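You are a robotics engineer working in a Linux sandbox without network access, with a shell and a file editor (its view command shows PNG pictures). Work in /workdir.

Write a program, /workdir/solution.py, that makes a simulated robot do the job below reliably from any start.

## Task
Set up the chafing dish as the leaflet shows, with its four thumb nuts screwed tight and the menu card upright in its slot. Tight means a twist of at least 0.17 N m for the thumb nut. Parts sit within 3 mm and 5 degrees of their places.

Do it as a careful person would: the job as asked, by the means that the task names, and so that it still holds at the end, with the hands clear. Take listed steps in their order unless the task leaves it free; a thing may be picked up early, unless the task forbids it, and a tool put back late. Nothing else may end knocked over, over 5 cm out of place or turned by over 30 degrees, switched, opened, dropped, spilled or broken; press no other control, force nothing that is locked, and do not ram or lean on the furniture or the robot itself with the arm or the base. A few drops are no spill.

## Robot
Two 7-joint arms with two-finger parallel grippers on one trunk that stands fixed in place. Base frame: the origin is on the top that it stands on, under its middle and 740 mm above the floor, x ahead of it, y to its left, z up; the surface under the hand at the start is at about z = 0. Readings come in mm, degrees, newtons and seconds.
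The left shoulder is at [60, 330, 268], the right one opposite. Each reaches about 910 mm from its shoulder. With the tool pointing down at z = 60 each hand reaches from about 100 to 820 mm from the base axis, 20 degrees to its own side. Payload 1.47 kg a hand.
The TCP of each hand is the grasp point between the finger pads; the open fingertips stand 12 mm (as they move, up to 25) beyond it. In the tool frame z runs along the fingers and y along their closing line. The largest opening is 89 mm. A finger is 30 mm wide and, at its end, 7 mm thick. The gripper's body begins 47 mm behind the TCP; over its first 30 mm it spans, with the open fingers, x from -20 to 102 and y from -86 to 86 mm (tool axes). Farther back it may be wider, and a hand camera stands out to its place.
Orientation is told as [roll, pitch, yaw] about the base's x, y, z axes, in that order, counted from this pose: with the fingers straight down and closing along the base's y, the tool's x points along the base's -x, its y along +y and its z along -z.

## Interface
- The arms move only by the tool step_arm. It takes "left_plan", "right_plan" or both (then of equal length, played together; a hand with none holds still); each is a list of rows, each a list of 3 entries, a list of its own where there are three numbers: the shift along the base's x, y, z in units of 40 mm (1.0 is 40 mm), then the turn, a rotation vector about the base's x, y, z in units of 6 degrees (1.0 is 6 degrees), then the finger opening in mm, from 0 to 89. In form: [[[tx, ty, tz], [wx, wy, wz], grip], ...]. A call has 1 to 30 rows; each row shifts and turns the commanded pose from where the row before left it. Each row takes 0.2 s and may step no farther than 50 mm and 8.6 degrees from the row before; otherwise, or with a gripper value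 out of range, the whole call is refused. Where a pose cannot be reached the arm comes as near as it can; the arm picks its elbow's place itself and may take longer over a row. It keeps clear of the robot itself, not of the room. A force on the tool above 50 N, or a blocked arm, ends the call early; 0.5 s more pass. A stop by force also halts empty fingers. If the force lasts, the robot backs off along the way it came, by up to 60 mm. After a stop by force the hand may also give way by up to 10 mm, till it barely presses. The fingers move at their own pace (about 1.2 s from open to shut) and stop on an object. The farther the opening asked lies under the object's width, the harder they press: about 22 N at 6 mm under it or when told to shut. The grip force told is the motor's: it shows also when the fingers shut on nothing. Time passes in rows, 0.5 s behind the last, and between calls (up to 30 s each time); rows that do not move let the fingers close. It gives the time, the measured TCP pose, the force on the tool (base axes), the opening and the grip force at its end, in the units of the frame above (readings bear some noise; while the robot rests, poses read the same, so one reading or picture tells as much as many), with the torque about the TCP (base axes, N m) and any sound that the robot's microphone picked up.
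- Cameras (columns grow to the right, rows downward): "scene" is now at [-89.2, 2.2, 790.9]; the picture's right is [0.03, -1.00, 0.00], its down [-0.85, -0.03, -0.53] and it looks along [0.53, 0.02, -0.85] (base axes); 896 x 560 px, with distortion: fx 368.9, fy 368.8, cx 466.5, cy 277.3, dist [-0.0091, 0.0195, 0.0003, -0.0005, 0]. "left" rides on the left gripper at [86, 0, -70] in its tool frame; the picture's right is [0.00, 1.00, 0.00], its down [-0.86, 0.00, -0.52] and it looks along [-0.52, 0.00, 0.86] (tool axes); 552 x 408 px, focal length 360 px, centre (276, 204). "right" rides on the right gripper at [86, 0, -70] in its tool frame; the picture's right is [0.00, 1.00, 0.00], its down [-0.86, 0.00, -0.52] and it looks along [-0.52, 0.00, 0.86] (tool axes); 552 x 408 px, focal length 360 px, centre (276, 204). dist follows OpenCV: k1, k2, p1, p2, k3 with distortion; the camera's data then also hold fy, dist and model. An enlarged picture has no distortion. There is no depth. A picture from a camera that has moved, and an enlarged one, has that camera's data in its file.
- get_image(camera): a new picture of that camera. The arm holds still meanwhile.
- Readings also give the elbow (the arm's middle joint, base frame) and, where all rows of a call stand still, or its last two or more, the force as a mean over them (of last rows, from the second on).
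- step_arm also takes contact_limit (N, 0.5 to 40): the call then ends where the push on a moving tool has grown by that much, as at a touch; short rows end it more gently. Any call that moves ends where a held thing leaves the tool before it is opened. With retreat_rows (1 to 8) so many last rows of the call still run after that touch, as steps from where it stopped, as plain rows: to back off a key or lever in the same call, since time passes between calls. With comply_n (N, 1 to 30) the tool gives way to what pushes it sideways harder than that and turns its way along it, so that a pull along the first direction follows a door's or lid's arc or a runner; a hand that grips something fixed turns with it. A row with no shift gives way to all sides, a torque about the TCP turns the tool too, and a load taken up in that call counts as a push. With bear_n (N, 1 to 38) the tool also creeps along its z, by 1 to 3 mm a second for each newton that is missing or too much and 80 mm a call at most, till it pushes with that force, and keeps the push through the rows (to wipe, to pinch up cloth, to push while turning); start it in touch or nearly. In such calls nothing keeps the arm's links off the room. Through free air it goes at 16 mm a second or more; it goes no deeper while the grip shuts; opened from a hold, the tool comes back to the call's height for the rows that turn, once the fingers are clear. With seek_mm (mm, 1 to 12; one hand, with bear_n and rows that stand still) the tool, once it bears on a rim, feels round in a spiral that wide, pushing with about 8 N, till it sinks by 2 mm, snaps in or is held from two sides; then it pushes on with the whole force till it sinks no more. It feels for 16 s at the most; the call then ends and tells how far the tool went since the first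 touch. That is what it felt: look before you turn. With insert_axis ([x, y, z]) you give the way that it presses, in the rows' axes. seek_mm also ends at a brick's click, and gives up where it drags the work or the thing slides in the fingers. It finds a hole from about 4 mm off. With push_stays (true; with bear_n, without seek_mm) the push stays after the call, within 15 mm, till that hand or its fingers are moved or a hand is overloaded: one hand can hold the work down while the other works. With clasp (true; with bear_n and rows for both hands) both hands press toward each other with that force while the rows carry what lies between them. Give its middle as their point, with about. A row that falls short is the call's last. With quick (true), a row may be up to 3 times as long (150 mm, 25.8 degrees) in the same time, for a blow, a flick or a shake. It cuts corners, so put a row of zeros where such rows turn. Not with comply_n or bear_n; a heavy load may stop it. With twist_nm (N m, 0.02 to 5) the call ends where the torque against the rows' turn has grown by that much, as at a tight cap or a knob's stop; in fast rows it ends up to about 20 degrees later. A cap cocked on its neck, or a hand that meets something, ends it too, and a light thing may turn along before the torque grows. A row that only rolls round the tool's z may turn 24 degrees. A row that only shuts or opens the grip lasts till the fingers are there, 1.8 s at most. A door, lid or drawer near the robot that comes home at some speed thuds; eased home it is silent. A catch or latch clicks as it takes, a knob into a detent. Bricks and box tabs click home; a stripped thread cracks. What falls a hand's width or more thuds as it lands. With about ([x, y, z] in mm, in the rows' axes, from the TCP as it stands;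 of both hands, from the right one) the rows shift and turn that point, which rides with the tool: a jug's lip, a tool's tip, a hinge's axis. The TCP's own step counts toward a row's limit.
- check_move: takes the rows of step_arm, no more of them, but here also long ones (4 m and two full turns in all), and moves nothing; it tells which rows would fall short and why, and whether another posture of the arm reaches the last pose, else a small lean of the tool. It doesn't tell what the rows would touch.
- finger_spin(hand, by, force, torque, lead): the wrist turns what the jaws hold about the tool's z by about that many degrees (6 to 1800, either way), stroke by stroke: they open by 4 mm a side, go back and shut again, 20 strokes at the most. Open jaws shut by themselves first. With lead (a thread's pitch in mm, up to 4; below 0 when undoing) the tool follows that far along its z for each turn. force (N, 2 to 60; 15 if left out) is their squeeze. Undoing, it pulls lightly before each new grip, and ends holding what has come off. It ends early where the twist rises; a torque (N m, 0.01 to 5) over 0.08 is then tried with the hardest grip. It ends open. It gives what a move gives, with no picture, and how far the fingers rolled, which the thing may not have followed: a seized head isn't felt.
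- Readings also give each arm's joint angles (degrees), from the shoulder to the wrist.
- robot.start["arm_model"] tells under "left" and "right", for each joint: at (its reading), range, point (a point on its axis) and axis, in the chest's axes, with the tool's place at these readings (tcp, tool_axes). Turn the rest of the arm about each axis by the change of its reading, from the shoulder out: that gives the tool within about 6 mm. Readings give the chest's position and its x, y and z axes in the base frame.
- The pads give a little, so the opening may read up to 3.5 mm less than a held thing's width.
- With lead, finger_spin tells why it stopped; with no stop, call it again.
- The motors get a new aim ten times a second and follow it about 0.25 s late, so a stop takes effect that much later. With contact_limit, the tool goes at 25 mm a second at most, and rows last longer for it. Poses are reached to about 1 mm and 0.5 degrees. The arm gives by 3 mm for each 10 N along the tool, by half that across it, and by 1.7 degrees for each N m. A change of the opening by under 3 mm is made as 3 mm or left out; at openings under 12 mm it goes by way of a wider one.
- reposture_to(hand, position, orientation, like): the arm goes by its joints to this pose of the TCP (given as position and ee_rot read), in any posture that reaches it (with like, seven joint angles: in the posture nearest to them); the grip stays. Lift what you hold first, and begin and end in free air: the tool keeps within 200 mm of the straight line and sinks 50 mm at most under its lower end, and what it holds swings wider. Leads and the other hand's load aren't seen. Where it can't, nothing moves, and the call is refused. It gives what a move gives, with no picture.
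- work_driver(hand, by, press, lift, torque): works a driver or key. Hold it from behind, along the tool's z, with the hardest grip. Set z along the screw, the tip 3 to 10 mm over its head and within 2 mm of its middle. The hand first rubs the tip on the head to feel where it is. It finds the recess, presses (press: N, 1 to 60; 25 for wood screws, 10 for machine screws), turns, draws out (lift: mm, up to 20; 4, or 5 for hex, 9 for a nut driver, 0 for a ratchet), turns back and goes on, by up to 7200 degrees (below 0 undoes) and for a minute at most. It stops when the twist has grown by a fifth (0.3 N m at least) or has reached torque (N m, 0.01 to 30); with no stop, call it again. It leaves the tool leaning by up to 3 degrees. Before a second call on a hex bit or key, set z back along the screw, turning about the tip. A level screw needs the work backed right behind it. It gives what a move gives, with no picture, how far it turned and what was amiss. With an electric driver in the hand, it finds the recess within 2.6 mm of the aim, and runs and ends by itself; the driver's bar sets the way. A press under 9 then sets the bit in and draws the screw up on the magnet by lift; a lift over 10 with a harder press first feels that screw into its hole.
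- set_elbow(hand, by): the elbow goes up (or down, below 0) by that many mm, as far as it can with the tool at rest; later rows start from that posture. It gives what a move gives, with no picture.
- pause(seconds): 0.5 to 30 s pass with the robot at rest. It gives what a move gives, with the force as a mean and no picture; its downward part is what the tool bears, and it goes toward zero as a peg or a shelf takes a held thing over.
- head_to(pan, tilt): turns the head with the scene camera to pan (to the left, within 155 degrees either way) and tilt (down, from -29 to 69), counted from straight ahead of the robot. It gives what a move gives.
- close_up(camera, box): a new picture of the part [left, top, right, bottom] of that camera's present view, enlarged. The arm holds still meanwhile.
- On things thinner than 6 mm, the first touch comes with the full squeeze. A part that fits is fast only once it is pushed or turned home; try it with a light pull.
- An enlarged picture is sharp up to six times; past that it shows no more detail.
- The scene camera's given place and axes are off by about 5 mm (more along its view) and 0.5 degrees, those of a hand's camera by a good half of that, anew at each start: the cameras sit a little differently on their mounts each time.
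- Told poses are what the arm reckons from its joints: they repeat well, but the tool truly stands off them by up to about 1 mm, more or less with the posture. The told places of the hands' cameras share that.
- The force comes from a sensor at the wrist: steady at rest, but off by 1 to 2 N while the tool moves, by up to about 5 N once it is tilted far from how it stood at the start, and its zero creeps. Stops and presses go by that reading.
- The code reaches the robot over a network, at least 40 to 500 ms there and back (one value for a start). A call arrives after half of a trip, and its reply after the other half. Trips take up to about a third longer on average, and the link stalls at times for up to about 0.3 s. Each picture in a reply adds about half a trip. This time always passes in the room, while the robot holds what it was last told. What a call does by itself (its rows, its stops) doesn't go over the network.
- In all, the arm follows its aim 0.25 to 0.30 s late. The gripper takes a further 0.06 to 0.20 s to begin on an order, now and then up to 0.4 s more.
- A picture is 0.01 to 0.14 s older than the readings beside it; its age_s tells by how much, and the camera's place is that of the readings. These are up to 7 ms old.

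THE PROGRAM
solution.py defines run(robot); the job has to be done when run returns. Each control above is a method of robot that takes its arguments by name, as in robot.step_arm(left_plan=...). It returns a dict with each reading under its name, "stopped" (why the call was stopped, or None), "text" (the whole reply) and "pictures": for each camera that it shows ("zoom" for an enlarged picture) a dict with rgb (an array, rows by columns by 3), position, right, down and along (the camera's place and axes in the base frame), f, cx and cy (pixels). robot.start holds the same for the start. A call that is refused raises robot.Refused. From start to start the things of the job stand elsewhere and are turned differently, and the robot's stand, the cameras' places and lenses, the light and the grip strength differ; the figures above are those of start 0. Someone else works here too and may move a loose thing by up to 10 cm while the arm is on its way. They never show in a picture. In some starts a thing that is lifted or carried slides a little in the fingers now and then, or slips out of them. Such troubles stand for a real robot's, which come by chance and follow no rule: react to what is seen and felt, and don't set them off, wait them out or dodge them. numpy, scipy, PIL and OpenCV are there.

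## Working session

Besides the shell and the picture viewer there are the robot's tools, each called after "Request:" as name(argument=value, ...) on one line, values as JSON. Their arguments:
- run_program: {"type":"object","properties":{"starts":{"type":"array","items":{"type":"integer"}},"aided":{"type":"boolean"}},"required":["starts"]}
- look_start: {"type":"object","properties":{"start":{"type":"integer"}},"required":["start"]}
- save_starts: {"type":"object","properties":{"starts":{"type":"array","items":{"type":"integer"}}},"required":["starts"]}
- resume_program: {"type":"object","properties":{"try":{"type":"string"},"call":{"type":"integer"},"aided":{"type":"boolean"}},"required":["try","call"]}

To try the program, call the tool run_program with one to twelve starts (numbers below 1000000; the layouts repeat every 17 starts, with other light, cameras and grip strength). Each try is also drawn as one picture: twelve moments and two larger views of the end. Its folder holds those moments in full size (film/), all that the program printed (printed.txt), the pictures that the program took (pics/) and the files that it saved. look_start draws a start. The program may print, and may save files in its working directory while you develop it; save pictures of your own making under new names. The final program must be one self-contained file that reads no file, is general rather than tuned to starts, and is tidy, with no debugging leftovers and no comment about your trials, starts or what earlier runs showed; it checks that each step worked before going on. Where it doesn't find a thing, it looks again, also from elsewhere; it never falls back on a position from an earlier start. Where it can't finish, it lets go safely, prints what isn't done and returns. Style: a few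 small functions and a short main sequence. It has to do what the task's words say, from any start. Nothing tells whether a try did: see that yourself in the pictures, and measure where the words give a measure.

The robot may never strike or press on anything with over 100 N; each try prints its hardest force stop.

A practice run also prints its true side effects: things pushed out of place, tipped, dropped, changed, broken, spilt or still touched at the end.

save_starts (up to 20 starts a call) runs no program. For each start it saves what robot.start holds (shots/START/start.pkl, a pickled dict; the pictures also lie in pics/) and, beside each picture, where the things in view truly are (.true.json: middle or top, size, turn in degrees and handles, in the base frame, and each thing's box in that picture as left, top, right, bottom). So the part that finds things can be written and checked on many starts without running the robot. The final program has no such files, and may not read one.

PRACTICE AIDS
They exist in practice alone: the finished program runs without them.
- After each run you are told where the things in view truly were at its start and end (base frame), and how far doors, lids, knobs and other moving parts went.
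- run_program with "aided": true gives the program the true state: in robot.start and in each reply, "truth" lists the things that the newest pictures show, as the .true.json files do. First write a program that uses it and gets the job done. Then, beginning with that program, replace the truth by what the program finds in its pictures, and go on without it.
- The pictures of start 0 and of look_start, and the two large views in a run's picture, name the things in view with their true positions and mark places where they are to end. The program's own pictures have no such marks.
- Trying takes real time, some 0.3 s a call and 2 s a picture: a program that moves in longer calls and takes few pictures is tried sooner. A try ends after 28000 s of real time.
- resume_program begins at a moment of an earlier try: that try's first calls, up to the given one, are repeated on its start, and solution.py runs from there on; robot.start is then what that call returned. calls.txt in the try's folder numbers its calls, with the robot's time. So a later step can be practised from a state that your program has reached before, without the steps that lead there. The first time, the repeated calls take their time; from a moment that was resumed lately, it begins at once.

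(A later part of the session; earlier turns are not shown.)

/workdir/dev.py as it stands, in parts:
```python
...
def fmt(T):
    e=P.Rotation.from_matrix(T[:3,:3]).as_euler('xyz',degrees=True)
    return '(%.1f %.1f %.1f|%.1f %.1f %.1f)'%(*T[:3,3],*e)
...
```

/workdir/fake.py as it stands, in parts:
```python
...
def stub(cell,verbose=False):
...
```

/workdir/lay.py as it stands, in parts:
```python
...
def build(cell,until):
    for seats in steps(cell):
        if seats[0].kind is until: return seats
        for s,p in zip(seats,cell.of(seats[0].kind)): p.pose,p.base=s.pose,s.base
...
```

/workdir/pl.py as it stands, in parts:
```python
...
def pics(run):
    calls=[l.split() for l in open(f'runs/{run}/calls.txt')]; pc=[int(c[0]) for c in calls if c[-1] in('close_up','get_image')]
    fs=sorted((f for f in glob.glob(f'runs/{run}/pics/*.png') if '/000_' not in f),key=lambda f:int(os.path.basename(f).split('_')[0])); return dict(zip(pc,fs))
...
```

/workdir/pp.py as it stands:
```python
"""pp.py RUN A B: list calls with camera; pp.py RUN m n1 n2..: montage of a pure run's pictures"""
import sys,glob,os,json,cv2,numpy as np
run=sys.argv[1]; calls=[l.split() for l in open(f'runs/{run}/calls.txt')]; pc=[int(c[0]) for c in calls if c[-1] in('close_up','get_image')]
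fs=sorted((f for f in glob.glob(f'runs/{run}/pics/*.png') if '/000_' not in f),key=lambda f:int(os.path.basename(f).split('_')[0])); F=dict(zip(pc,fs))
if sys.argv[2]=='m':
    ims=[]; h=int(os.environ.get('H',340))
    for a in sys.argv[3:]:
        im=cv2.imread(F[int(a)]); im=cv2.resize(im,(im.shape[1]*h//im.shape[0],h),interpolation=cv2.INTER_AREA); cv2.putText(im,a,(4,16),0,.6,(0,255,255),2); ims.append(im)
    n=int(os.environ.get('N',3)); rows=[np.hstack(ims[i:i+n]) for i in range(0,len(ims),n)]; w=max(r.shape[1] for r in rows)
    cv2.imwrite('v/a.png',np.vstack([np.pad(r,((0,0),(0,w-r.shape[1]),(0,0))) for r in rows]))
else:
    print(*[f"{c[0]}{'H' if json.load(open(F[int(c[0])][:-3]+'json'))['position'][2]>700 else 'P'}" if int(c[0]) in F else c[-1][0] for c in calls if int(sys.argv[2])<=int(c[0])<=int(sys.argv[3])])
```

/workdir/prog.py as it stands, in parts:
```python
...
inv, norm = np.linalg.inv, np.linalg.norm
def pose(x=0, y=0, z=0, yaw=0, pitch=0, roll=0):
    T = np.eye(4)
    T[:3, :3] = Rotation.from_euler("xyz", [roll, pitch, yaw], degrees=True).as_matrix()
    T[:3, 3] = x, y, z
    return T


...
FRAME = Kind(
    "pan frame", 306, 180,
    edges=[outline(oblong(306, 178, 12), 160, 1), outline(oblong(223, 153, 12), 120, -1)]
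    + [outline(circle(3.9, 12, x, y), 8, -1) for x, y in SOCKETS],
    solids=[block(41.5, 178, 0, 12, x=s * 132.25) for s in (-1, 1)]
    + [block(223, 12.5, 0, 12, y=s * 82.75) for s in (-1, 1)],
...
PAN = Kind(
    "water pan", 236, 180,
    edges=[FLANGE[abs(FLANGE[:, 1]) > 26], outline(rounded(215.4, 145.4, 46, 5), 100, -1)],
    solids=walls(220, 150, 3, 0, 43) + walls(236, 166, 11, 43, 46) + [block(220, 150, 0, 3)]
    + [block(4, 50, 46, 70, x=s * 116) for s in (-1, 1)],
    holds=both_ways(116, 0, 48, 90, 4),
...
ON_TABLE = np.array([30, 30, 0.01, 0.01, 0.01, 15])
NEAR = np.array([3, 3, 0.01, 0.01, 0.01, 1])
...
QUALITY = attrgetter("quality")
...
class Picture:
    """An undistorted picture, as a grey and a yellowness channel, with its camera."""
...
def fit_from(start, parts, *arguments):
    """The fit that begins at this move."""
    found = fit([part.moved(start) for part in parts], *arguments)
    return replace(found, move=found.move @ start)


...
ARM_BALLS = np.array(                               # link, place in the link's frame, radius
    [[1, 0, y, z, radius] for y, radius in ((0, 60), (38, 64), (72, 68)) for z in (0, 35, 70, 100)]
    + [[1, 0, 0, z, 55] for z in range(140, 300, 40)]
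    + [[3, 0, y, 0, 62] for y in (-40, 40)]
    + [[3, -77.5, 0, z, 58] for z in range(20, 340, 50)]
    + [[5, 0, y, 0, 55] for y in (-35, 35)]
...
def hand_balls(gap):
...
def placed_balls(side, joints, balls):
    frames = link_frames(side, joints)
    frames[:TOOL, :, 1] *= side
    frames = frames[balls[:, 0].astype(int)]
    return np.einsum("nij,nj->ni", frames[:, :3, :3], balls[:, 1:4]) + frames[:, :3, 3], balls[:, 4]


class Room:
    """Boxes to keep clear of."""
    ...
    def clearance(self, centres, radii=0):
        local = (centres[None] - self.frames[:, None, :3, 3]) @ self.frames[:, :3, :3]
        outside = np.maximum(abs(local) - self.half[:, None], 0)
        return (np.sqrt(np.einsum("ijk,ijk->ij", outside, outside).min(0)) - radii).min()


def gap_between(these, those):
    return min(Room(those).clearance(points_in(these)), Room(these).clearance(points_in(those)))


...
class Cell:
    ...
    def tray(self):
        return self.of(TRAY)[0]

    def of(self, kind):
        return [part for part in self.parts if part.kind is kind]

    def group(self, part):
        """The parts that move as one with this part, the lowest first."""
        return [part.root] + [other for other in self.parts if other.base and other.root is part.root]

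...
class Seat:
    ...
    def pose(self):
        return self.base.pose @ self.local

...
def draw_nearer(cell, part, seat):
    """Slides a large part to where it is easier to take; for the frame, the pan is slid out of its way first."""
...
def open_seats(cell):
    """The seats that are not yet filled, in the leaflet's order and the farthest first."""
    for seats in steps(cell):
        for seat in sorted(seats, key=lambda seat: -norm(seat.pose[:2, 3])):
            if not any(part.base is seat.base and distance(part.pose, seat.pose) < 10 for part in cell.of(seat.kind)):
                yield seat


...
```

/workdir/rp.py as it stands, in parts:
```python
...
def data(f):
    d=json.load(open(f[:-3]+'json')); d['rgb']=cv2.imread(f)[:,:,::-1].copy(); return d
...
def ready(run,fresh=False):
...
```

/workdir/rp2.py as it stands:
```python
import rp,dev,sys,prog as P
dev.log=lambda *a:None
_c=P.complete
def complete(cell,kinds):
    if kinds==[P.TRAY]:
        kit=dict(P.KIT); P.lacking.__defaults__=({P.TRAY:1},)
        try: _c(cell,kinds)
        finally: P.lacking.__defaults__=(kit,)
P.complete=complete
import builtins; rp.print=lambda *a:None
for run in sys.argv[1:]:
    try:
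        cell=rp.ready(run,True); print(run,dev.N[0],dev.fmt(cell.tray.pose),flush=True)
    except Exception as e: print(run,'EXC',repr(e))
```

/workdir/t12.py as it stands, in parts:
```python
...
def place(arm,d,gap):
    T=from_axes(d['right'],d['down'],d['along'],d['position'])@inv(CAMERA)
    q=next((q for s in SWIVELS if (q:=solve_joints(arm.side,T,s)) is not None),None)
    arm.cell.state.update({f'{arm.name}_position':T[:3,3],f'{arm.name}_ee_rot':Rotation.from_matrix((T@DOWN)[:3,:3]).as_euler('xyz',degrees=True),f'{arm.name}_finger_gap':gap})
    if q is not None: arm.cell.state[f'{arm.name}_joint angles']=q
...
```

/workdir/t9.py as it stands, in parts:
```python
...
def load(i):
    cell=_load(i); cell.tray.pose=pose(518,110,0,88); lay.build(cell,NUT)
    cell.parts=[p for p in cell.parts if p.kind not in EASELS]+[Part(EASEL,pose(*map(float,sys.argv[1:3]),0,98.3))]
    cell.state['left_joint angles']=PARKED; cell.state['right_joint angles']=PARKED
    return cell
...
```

```bash
cd /workdir && export OMP_NUM_THREADS=1 && python rp2.py 057_start316 && cat > t27.py <<'EOF'
import rp,dev,pl,lay,sys,prog as P
from prog import *
from t12 import place
dev.log=lambda *a:None
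run='057_start316'; c0=rp.ready(run); F=pl.pics(run)
def scene(T):
    cell=lay.load(316%17); cell.mount,cell.head=c0.mount,c0.head; cell.tray.pose=T; lay.build(cell,FRAME)
    for a,b in zip(cell.arms,c0.arms): a.mount=b.mount
    cell.of(PAN)[0].pose=pose(679,-434,0,136); return cell
if __name__=='__main__':
  for n in (94,243,285,304,305,316,354,358,393,409):
    cell=scene(pose(520,-190,0,130)); p=Picture(rp.data(F[n]),cell.mount); g=cell.group(cell.tray)
    f=max((fit_from(pose(520+x,-190+y,0,130+a)@inv(cell.tray.pose),g,[p],ON_TABLE,None,[],8) for x in(-8,0,8) for y in (-8,0,8) for a in (-3,3)),key=QUALITY)
    print(n,round(f.quality,2),dev.fmt(f.move@cell.tray.pose))
EOF
python t27.py; N=4 H=290 python pp.py 057_start316 m 305 308 312 317 329 332 334 337; sed -n 337,353p runs/057_start316/calls.txt | awk '{printf "%s %s; ",$1,$2}'
```

```text
057_start316 57 (538.7 -177.5 0.0|0.0 0.0 133.9)
94 0.14 (528.1 -187.6 -0.0|0.0 -0.0 133.0)
243 0.63 (538.5 -177.4 -0.0|-0.0 0.0 133.8)
285 0.8 (526.0 -188.3 -0.0|0.0 0.0 127.7)
304 0.8 (526.0 -188.3 -0.0|0.0 0.0 127.7)
305 0.8 (526.6 -187.7 0.0|0.0 0.0 127.5)
316 0.71 (526.4 -187.9 0.0|0.0 0.0 127.7)
354 0.37 (526.2 -188.2 0.0|0.0 0.0 127.8)
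358 0.38 (526.1 -188.1 0.0|0.0 0.0 127.8)
393 0.37 (526.1 -188.2 0.0|0.0 0.0 127.8)
409 0.73 (513.4 -190.8 -0.0|0.0 0.0 132.2)
337 675.8; 338 678.3; 339 680.3; 340 681.9; 341 684.8; 342 686.8; 343 688.8; 344 690.8; 345 692.8; 346 694.1; 347 696.2; 348 698.2; 349 700.2; 350 702.2; 351 704.9; 352 706.2; 353 706.6; 
```

View /workdir/v/a.png

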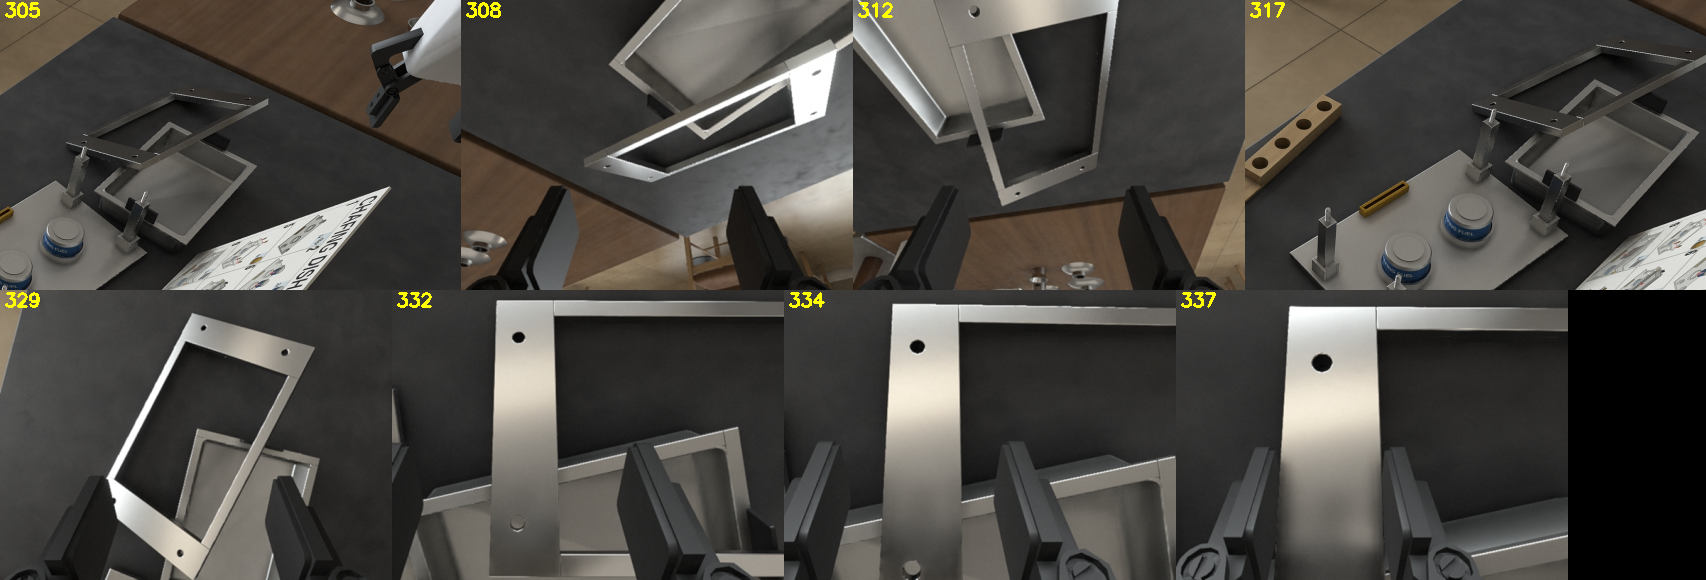

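```bash
cd /workdir && export OMP_NUM_THREADS=1 && N=4 H=290 python pp.py 057_start316 m 247 249 252 254 264 267 272 282; cat > t28.py <<'EOF'
from t27 import *
import fake
for n in (247,249,252,254,264,267,270,272,282):
    cell=scene(pose(532,-183,0,131)); d=rp.data(F[n]); arm=cell.arms[1]
    if d['position'][2]<700: place(arm,d,60)
    p=Picture(d,cell.mount) if d['position'][2]>700 else Picture(d,arm.mount,arm.fingers); g=cell.group(cell.tray)
    print(n,dev.fmt(arm.tool),*[f'{f.quality:.2f}/{f.count} {dev.fmt(f.move@cell.tray.pose)}' for T in (pose(538.6,-177.4,0,133.8),pose(526,-188.3,0,127.7)) for f in [fit_from(T@inv(cell.tray.pose),g,[p],NEAR,None,[],4)]])
cell=scene(pose(538.6,-177.4,0,133.8)); cell.of(PAN)[0].pose=pose(723,-409,0,135)
print('gap',gap_between(cell.of(PAN)[0].solids,[s for p in cell.group(cell.tray) for s in p.solids]))
R=fake.stub(cell,True); dev.log=lambda *a:print(*a) if a[0]=='== PLAN' else None
def watch(arm,q,what):
    room=Room([s for p in cell.group(cell.tray) for s in p.solids])
    a,h=[room.clearance(*placed_balls(arm.side,q,b)) for b in (ARM_BALLS,hand_balls(arm.gap))]
    if min(a,h)<8: print('      near',what,round(a),round(h))
R.watch=watch
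P.draw_nearer(cell,cell.of(FRAME)[0],next(open_seats(cell)))
EOF
python t28.py 2>&1 | grep -v PLAN | cut -c1-170 | uniq | head -70
```

```text
247 (441.5 -523.3 370.1|-179.7 -1.5 -17.2) 0.81/553 (538.7 -177.4 -0.0|0.0 0.0 133.8) 0.27/552 (527.8 -188.6 0.0|-0.0 0.0 128.1)
249 (687.2 -388.2 240.2|180.0 -30.8 -30.1) 0.88/38 (536.3 -178.4 -0.0|-0.0 -0.0 133.8) 0.20/27 (524.5 -186.3 0.0|-0.0 0.0 128.1)
252 (663.7 -460.4 163.1|-180.0 -11.8 -44.2) 0.62/26 (538.5 -181.3 -0.0|-0.0 -0.0 133.7) 0.06/32 (526.4 -188.0 0.0|-0.0 0.0 127.9)
254 (667.2 -463.2 107.3|179.9 -11.8 -44.3) 0.00/0 (538.6 -177.4 0.0|0.0 0.0 133.8) 0.00/0 (526.0 -188.3 0.0|0.0 0.0 127.7)
264 (691.7 -442.1 242.0|-179.8 -15.8 -30.4) 0.70/109 (536.6 -176.8 0.0|-0.0 0.0 133.2) 0.08/92 (526.4 -191.0 -0.0|-0.0 -0.0 127.7)
267 (774.8 -214.3 200.9|179.9 13.9 149.9) 0.00/0 (538.6 -177.4 0.0|0.0 0.0 133.8) 0.00/0 (526.0 -188.3 0.0|0.0 0.0 127.7)
270 (760.3 -240.7 132.4|-179.7 -24.0 46.3) 0.77/10 (538.7 -179.0 0.0|-0.0 -0.0 133.5) 0.00/3 (526.0 -188.3 0.0|0.0 0.0 127.7)
272 (764.4 -243.6 50.2|-180.0 -24.2 46.4) 0.40/2 (537.4 -178.5 0.0|-0.0 0.0 133.4) 0.00/0 (526.0 -188.3 0.0|0.0 0.0 127.7)
282 (830.7 -350.4 246.2|179.9 -30.9 -0.0) 0.00/2 (538.6 -177.4 0.0|0.0 0.0 133.8) 0.25/5 (526.7 -189.2 -0.0|0.0 -0.0 127.5)
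gap 27.304441693806023
   rep right [ 16.  15. -20. 108. -17.  31.  41.] [ 691. -390.  239.] [ -0.  31. 150.] None
   rep right [ 17.  25. -20.  94.   9.  62. -51.] [ 641. -327.  173.] [   0.    0. -135.] None
   step right [ 17.  25. -20.  94.   9.  62. -51.] [ 641. -327.  173.] 70.0
      near slide 98 7
      near slide 82 6
   step right [ 16.  30. -19.  99.  12.  53. -52.] [ 641. -327.  105.] 18.0
      near slide 67 6
      near slide 53 5
   step right [ 16.  33. -18. 100.  13.  49. -53.] [ 641. -327.   73.] 18.0
      near slide 53 5
   step right [ 16.  33. -18. 100.  13.  49. -53.] [ 641. -327.   73.] 0.0
      near slide 48 -11
      near slide 46 -15
      near slide 47 -5
      near slide 50 6
   step right [ 16.  23. -20. 116.  11.  43. -56.] [ 580. -362.   73.] 0.0
      near slide 50 6
   step right [ 16.  23. -20. 116.  11.  43. -56.] [ 580. -362.   73.] 13.0
      near slide 56 6
      near slide 62 8
   step right [ 16.  20. -21. 115.  10.  46. -55.] [ 580. -362.   98.] 13.0
   step right [ 17.  14. -22. 110.   6.  57. -53.] [ 580. -362.  173.] 50.0
   rep right [ 22.  24. -40.  94.  24.  53. -25.] [ 679. -444.  241.] [  0.  16. 180.] None
   rep right [ 22.  37. -30.  73.  15.  61. -84.] [ 747. -330.  230.] [  14.   -1. -103.] None
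   rep right [  21.   51.  -20.   51.    7.   69. -142.] [ 780. -219.  201.] [  0. -14. -30.] None
   rep right [  23.   46.  -25.   69.   37.   57. -115.] [ 768. -200.  155.] [ 16.  11. -75.] None
   rep right [ 24.  42. -30.  87.  68.  46. -87.] [ 763. -245.  131.] [   0.   36. -134.] None
   step right [ 24.  42. -30.  87.  68.  46. -87.] [ 763. -245.  131.] 71.5
      near slide 65 7
      near slide 53 3
      near slide 42 2
      near slide 32 2
   step right [ 21.  50. -25.  86.  75.  41. -95.] [ 763. -245.   50.] 55.5
      near slide 25 3
   step right [ 21.  52. -24.  86.  77.  40. -97.] [ 763. -245.   31.] 55.5
      near slide 25 3
   step right [ 21.  52. -24.  86.  77.  40. -97.] [ 763. -245.   31.] 0.0
      near slide 30 -4
      near slide 34 0
   step right [  17.   46.  -25.   95.   79.   42. -106.] [ 728. -306.   31.] 0.0
   step right [  17.   46.  -25.   95.   79.   42. -106.] [ 728. -306.   31.] 50.5
   step right [  18.   43.  -26.   96.   76.   43. -103.] [ 728. -306.   56.] 50.5
   step right [ 21.  36. -31.  96.  68.  47. -95.] [ 728. -306.  131.] 50.5
   rep right [ 11.  42. -20.  69.  20.  41. -12.] [ 831. -351.  245.] [   0.   31. -180.] None
```

View /workdir/v/a.png

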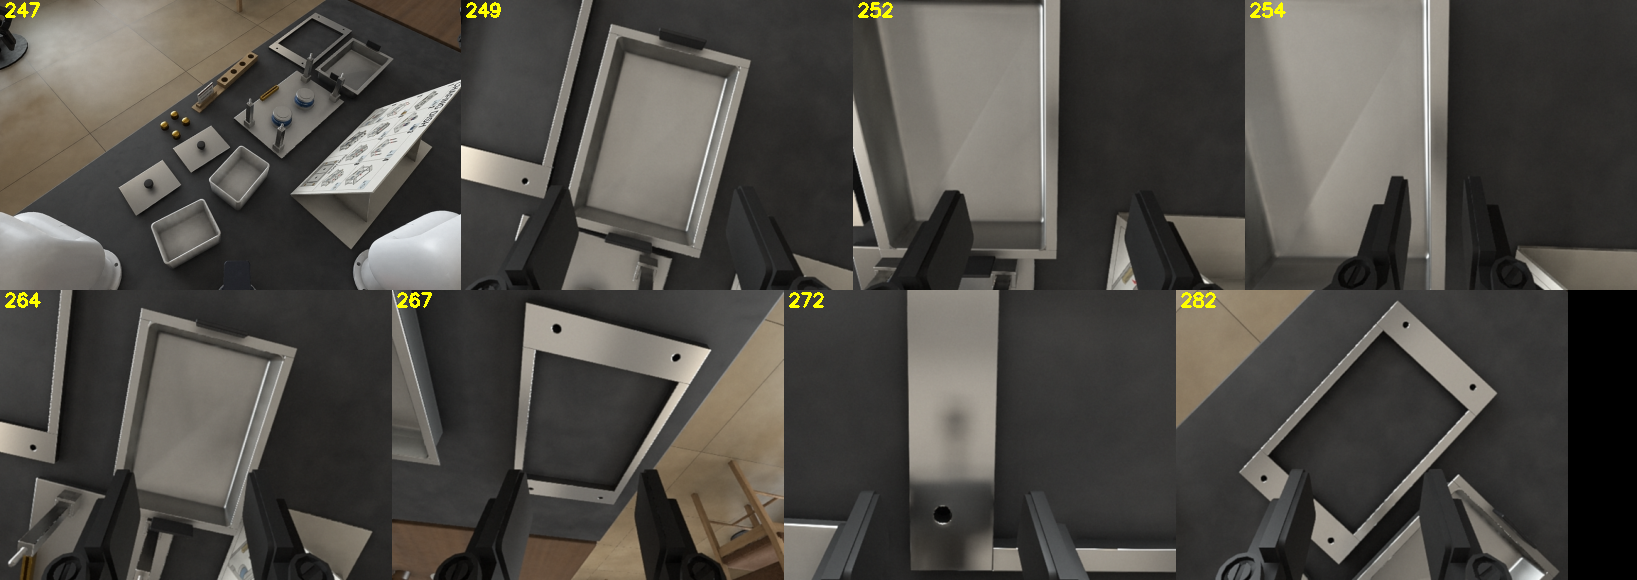

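```bash
cd /workdir && cmp solution.py solution_057.py && cat src/f_finding*
```

```text
# ---------------------------------------------------------------- finding things

WORK_AREA = (30, 1050, -600, 680)
HAND_PLAY, HEAD_PLAY = [3, 3, 3, 0.4, 0.4, 0.4], [5, 5, 7, 0.5, 0.5, 0.5]   # of the cameras on their mounts
SURE = {CAN: 0.5, NUT: 0.35, RACK: 0.5, LEG: 0.45, CARD: 0.45, EASEL: 0.72, TIPPED_EASEL: 0.87}


def missing(part):
    """Notes that the part has to be looked for, and gives the trouble to raise."""
    part.lost = True
    return Trouble(f"the {part.kind.name} is not where it should be")


def is_sure(kind, found, share=1.0):
    return found.quality > max(0.35, share * SURE.get(kind, 0.6)) and found.count >= 12


def around(point, reach):
    return point[0] - reach, point[0] + reach, point[1] - reach, point[1] + reach


def within(area, point):
    return area[0] < point[0] < area[1] and area[2] < point[1] < area[3]


def area_corners(area, z=0):
    return np.array(list(product(area[:2], area[2:], [z])), float)


def covers(part, point):
    corners, local = apply(inv(part.pose), part.corners), apply(inv(part.pose), point)
    return ((corners.min(0) < local) & (local < corners.max(0)))[:2].all()


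def levelled(T, z=0):
    return pose(*T[:2, 3], z, heading(T[:3, 0]))


def move_all(parts, move):
    for part in parts:
        part.pose = move @ part.pose


def detect(cell, group, picture, area, count=1, but=()):
    """Poses on the table, clear of known things, at which the picture shows such a group of parts; the surest first."""
    kind, solids, found = group[0].kind, cell.solids(but), []
    known = [part for part in cell.parts if part not in but]
    printed = [part.corners for part in known if part.kind in EASELS]
    starts, fits = search(group, picture, area, 6 * count + 10, printed), []
    for _ in range(3 if kind in (TRAY, RACK) else 1):
        fits += [fit_from(T, group, [picture], ROUGH, None, solids, 10) for T in starts]
        fits.sort(key=QUALITY, reverse=True)
        starts = [levelled(result.move) @ twin for result in fits[:3] for twin in [EYE] + kind.twins]
    for result in fits:
        new = group[0].moved(levelled(result.move))
        shown = is_sure(kind, result) and result.count > kind.size / 6 and picture.tint(new) > kind.tint
        shown &= kind is not NUT or not blocked(new.middle[None], picture.pose[:3, 3], solids)[0]
        if shown and not any(covers(part, new.pose[:3, 3]) or covers(new, part.pose[:3, 3]) for part in known + found):
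            found.append(new)
    return [part.pose for part in found]


def refit(cell, parts, pictures, spread=ON_TABLE, axes=None, reach=6):
    """Fits the parts as one body, and takes their new poses if the pictures bear them out."""
    solids = cell.solids(but=parts)
    best = fit(parts, pictures, spread, axes, solids, 2.5)
    best = best_fit(best, parts, [EYE], 0.75, pictures, spread, axes, solids, reach)
    ring = [pose(*point) for point in circle(reach / 2.5, 0)[::6] if reach > 6]
    best = best_fit(best, parts, ring, 0.75, pictures, spread, axes, solids, 4)
    if not is_sure(parts[0].kind, best, 0.75):
        return None
    move_all(parts, best.move)
    return best


def lacking(cell, kinds=KIT):
    """Those of the kinds of which not all parts are known."""
    return [kind for kind in kinds if len(cell.of(kind)) < KIT.get(kind, 0)]


def survey(cell, picture, look, area):
    """Adds the parts of the kit that are not yet known; a nut only once a closer look bears it out."""
    for kind in lacking(cell):
        contents = IN_RACK * (kind is RACK)
        for T in detect(cell, [Part(kind, EYE)] + contents, picture, area, KIT[kind]):
            new = Part(kind, T)
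            if kind in lacking(cell) and (kind is not NUT or refit(cell, [new], [look(new.corners)], reach=4)):
                cell.parts += [new] + [Part(part.kind, T @ part.pose, new) for part in contents]


def overview(cell):
    cell.park()
    return cell.look(area_corners((120, 950, -520, 560)))


def complete(cell, kinds):
    """Sees that all parts of these kinds are known, looking from the head and then, if need be, from the hands."""
    if lacking(cell, kinds):
        survey(cell, overview(cell), cell.look, WORK_AREA)
    for arm in cell.arms:
        for y, x in product((100, 300, 500), (300, 500, 700)):
            point = np.array([x, -arm.side * y, 0])
            if lacking(cell, kinds) and (joints := arm.viewpoint(point, 450)) is not None:
                arm.travel(joints)
                survey(cell, arm.look(), arm.look, around(point, 200))
        arm.park()
    for kind in lacking(cell, kinds):
        raise Trouble(f"a {kind.name} can't be found")


def hand_views(cell, point, span, zoom=None):
    """Pictures of the point from up to three sides, by the cameras of the free hands."""
    pictures, sides = [], [0, 120, 240]
    free = [arm for arm in cell.arms if not arm.load]
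    for far, arm in product((span, span + 100), sorted(free, key=lambda arm: norm(arm.tool[:2, 3] - point[:2]))):
        for first in sides * (len(pictures) < 2):
            joints = arm.viewpoint(point, far, range(first, first + 90, 30))
            if joints is not None:
                arm.travel(joints)
                pictures.append(arm.look(zoom))
        arm.park()
    return pictures


def overlook(arm, part, facing=(0, 0, 0)):
    """A picture of the whole part from above, if possible facing this way, or else from where the hand is."""
    joints = arm.viewpoint(part.middle, 190 + part.kind.size / 2, facing=facing)
    if joints is not None:
        arm.travel(joints)
    return arm.look()


def relocate(cell, root, pictures):
    """Looks for a part, and all that is on it, that may have been moved along the table; tells whether it was found."""
    group = cell.group(root)
    upright = [part.moved(inv(root.pose)) for part in group]
    looks = FRAME if any(part.kind is FRAME for part in group) else root.kind
    for picture in pictures:
        for T in detect(cell, upright, picture, around(root.pose[:3, 3], 130), but=group):
            move_all(group, nearest_like(looks, T, root.pose) @ inv(root.pose))
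            root.lost = False
            return True
    return False


def could_lie(cell, part, known):
    """Whether the part would rest on something at its pose, and isn't a known thing, the brass slot or mere print."""
    room = Room(FURNITURE[:1] + cell.solids(but=[known]))
    if part.kind is NUT and (abs(apply(inv(cell.tray.pose @ SLOT), part.middle)) < [46, 9, 40]).all():
        return False
    return (room.clearance(np.array([frame[:3, 3] for frame, _ in part.solids] + [part.middle])) > 0
            and room.clearance(points_in(part.solids)) < 8
            and not any(covers(other, part.middle) for other in cell.parts if other.kind in EASELS)
            and all(norm(other.middle - part.middle) > 10 for other in cell.of(part.kind) if other is not known))


def likeliest(cell, part, starts, pictures):
    """The merit and the pose of the best of the fits that begin at these poses; None if none is good."""
    kind, solids, found = part.kind, cell.solids(but=[part]), []
    for start in [Part(kind, T) for T in starts]:
        result = fit([start], pictures, ANY_WAY, pose(*start.middle), solids, 3 + kind.span / 40)
        seen = start.moved(result.move)
        tinted = any(picture.tint(seen) > kind.tint for picture in pictures)
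        if tinted and is_sure(kind, result, 0.95) and could_lie(cell, seen, part):
            marks = np.mean([grain(picture, seen, solids) for picture in pictures]) if kind is NUT else 0
            found.append((result.quality + 0.035 * marks + 0.08 * (lean(seen.pose) < 6), seen.pose))
    return max(found, key=itemgetter(0), default=None)


def make_out(cell, part, point):
    """How surely and just how a part that the head sees near the point lies there; None if it is not there."""
    kind, solids = part.kind, cell.solids(but=[part])
    head = cell.look(point + oblong(1, 1, 0) * (1.6 * kind.span + 60))
    views = hand_views(cell, point, 210 + 0.6 * kind.span, point + circle(kind.span + 70, 0))
    best = likeliest(cell, part, search_anyhow(kind, [head] + views, point), views) if views else None
    if best and kind.topples > 90:
        best = likeliest(cell, part, [best[1] @ twin for twin in [EYE] + kind.twins] + tumbled(kind, best[1]), views)
    if best and kind is CAN and sum(lettering(picture, Part(CAN, best[1]), solids) for picture in [head] + views) < 0:
        return best[0], best[1] @ CAN_UPENDED
    return best


def perches(cell, part, picture, pixel):
    """Where a part that shows at the pixel may lie: at the lowest point in view, or high up on something."""
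    solids, line = cell.solids(but=[part]), picture.sightline(pixel, np.arange(10, 180, 5))
    room, line = Room(solids), line[~blocked(line, picture.pose[:3, 3], picture.fingers + solids)]
    high = [point for point in line[12:] if part.kind.size < 100 and room.clearance(point[None] - [0, 0, 20]) < 12]
    return [point for point in list(line[:1]) + high[-1:] if within(WORK_AREA, point)]


def changed_places(cell, part, picture):
    """The points, nearest to the part's last place first, at which the head sees something new of about its size."""
    changed = differences(cell.before, picture) & (picture.channels[YELLOW] > part.kind.tint)
    count, labels = cv2.connectedComponents(cv2.morphologyEx(changed.astype("u1"), cv2.MORPH_CLOSE, np.ones((13, 13))))
    points = []
    for pixels in [np.argwhere(labels == label)[:, ::-1] for label in range(1, count)]:
        extent = np.ptp(pixels, axis=0) / (part.kind.span * picture.scale(part.middle))
        if len(pixels) > 30 and norm(extent) > 0.25:
            for piece in np.array_split(pixels[pixels[:, extent.argmax()].argsort()], min(3, int(norm(extent) + 0.8))):
                points += perches(cell, part, picture, (piece.min(0) + piece.max(0)) / 2)
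    return sorted(points, key=lambda point: norm(point[:2] - part.middle[:2]))


def at_rest(cell, part, T):
    """A seen pose made exact: level if it stands on the table, with its x down if it is slim and has toppled."""
    kind = part.kind
    if kind is NUT:
        room = Room(FURNITURE[:1] + cell.solids(but=[part]))
        foot = apply(T, [[0, 0, 10]]) - [0, 0, 10 + 2.3 * norm(T[:2, 2])]
        T = shifted(T, z=next((z for z in np.arange(4, -7, -0.5) if not room.clearance(foot + [0, 0, z])), 0))
    if lean(T) < 4 and abs(T[2, 3]) < 4:
        return levelled(T)
    if lean(T) > 30 and kind.topples > 90:
        toppled = pose(*T[:3, 3], heading(T[:3, 2]), lean(T))
        return nearest_like(kind, T, toppled) if kind.period and lean(T) < 70 else toppled
    return T


def track_down(cell, part, picture):
    """The pose of a part that lies anyhow, looked for where the head's picture suggests; None if it isn't found."""
    kind, tried = part.kind, []
    flat = [] if kind in (LEG, CARD) else detect(cell, [Part(kind, EYE)], picture, WORK_AREA, but=[part])
    points = [Part(kind, T).middle for T in flat[:1]] + changed_places(cell, part, picture)[:5]
    points.insert(len(points) if part.lost and not part.base else 0, part.middle)
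    while points and len(tried) < 8:
        point = points.pop(0)
        if all(norm(point - other) > kind.span / 5 for other in tried):
            tried.append(point)
            if seen := make_out(cell, part, point):
                if seen[0] > 0.62:
                    return at_rest(cell, part, seen[1])
                points.append(Part(kind, seen[1]).middle)
    return None


def find(cell, part, picture):
    """Finds a part that has fallen or been moved, with the help of the head's picture; tells whether it was found."""
    kind = part.kind
    if kind.holds and (T := track_down(cell, part, picture)) is not None:
        move_all([other for other in cell.parts if other is part or other.base is part], T @ inv(part.pose))
        part.base, part.lost = None, False
        return True
    point = np.r_[part.pose[:2, 3], 0]
    return kind.size > 100 and not part.base and (
        relocate(cell, part, [cell.look(area_corners(around(point, 130 + kind.size / 3)))])
        or relocate(cell, part, hand_views(cell, point, 380)))


def in_plain_view(cell, part, picture):
    """Whether other things hide but little of the part in the picture."""
    return len(picture.edges([part], cell.solids(but=[part]))[1]) > 0.7 * len(picture.edges([part])[1])


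def looks_moved(cell, part, picture, changed):
    """Whether the picture has changed where the part was in plain view, and a closer look doesn't show it there."""
    pixels = picture.edges([part], cell.solids(but=[part]))[1]
    pixels = pixels[picture.inside(pixels)].astype(int)
    hidden = len(pixels) < 12 or part.base and not in_plain_view(cell, part, picture)
    if hidden or changed[pixels[:, 1], pixels[:, 0]].mean() < 0.25:
        return False
    if part.base:
        seen = fit([part], [cell.look(part.corners)], NEAR, solids=cell.solids(but=[part]))
        return not is_sure(part.kind, seen, 0.75)
    return not refit(cell, cell.group(part), [cell.look(part.corners)], reach=12)


def review(cell):
    """Sees from the head whether things still are where they were, and finds those that aren't."""
    picture, mishap = overview(cell), any(part.lost for part in cell.parts)
    changed = differences(cell.before, picture)
    for part in sorted(cell.parts, key=lambda p: (bool(p.kind.holds), not p.lost, bool(p.base), -p.kind.size)):
        if part.lost or (mishap or part.root is not cell.tray) and looks_moved(cell, part, picture, changed):
            if not find(cell, part, picture) and part.lost:
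                if part.kind is not NUT:
                    raise Trouble(f"the {part.kind.name} can't be found")
                cell.parts.remove(part)
    if not mishap:
        cell.before = picture


def calibrate(arm):
    """Finds how the hand's camera truly sits, from views of the tray from all sides; tells whether that went well."""
    cell, tray, pictures, seen = arm.cell, arm.cell.tray, [], []
    cell.park(but=arm)
    for first, x, span in ((0, 0, 330), (90, 90, 200), (180, 0, 330), (270, -90, 200)):
        joints = arm.viewpoint(apply(tray.pose, [x, -11, 12]), span, range(first, first + 90, 30))
        if joints is not None:
            arm.travel(joints)
            pictures.append(arm.look())
            if not (refit(cell, [tray], pictures[-1:], ROUGH, reach=15) or not seen and relocate(cell, tray, pictures)):
                return False
            seen.append(tray.pose)
            tray.pose = levelled(np.mean(seen, axis=0))
    if len(seen) < 2:
        return False
    for reach in (16, 6):
        found = fit([tray], pictures, [5, 5, 0.1, 0.02, 0.02, 2], None, cell.solids([tray]), reach, HAND_PLAY)
        tray.pose = levelled(found.move @ tray.pose)
    if found.quality > 0.65:
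        arm.mount = found.mount
    return arm.mount is not EYE


def calibrate_head(cell):
    """Finds how the head's camera truly sits, from the tray as the hands have seen it; tells whether that went well."""
    picture, tray = overview(cell), cell.tray
    for T in search([Part(TRAY, EYE)], picture, around(tray.middle, 80), 3):
        seen, true = apply(inv(picture.told), [Part(TRAY, T).middle, tray.middle])
        picture.pose = picture.told @ from_twist(np.r_[0, 0, 0, np.degrees(np.cross(seen, true) / (seen @ true))])
        for reach in (12, 5):
            found = fit([tray], [picture], FIXED, reach=reach, mount_spread=HEAD_PLAY)
        if found.quality > 0.6:
            cell.mount, cell.before = found.mount, picture
            return True
    return False


def note_easel(cell, picture):
    """Notes the leaflet's easel, if it is on the table, as a thing to keep clear of."""
    cell.parts += [Part(kind, T) for kind in EASELS for T in detect(cell, [Part(kind, EYE)], picture, WORK_AREA)][:1]


def get_ready(cell):
    """Finds all the parts and calibrates the cameras on the tray."""
    for arm in cell.arms:
        arm.slide(shifted(arm.tool, z=430 - arm.tool[2, 3]), pace=35)
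    cell.call("head_to", pan=0, tilt=52)
    cell.head = cell.call("get_image", camera="scene")["pictures"]["scene"]
    note_easel(cell, overview(cell))
    complete(cell, [TRAY])
    for _ in range(4):
        if all(arm.mount is not EYE or calibrate(arm) for arm in cell.arms) and calibrate_head(cell):
            break
        find(cell, cell.tray, overview(cell))
    else:
        raise Trouble("the cameras can't be calibrated on the burner tray")
    cell.parts = cell.of(TRAY)
    note_easel(cell, cell.before)
    complete(cell, [kind for kind in KIT if kind is not NUT])
    cell.spots = [part.moved(EYE) for part in cell.parts if part.kind not in (TRAY, RACK) and not part.base]
```

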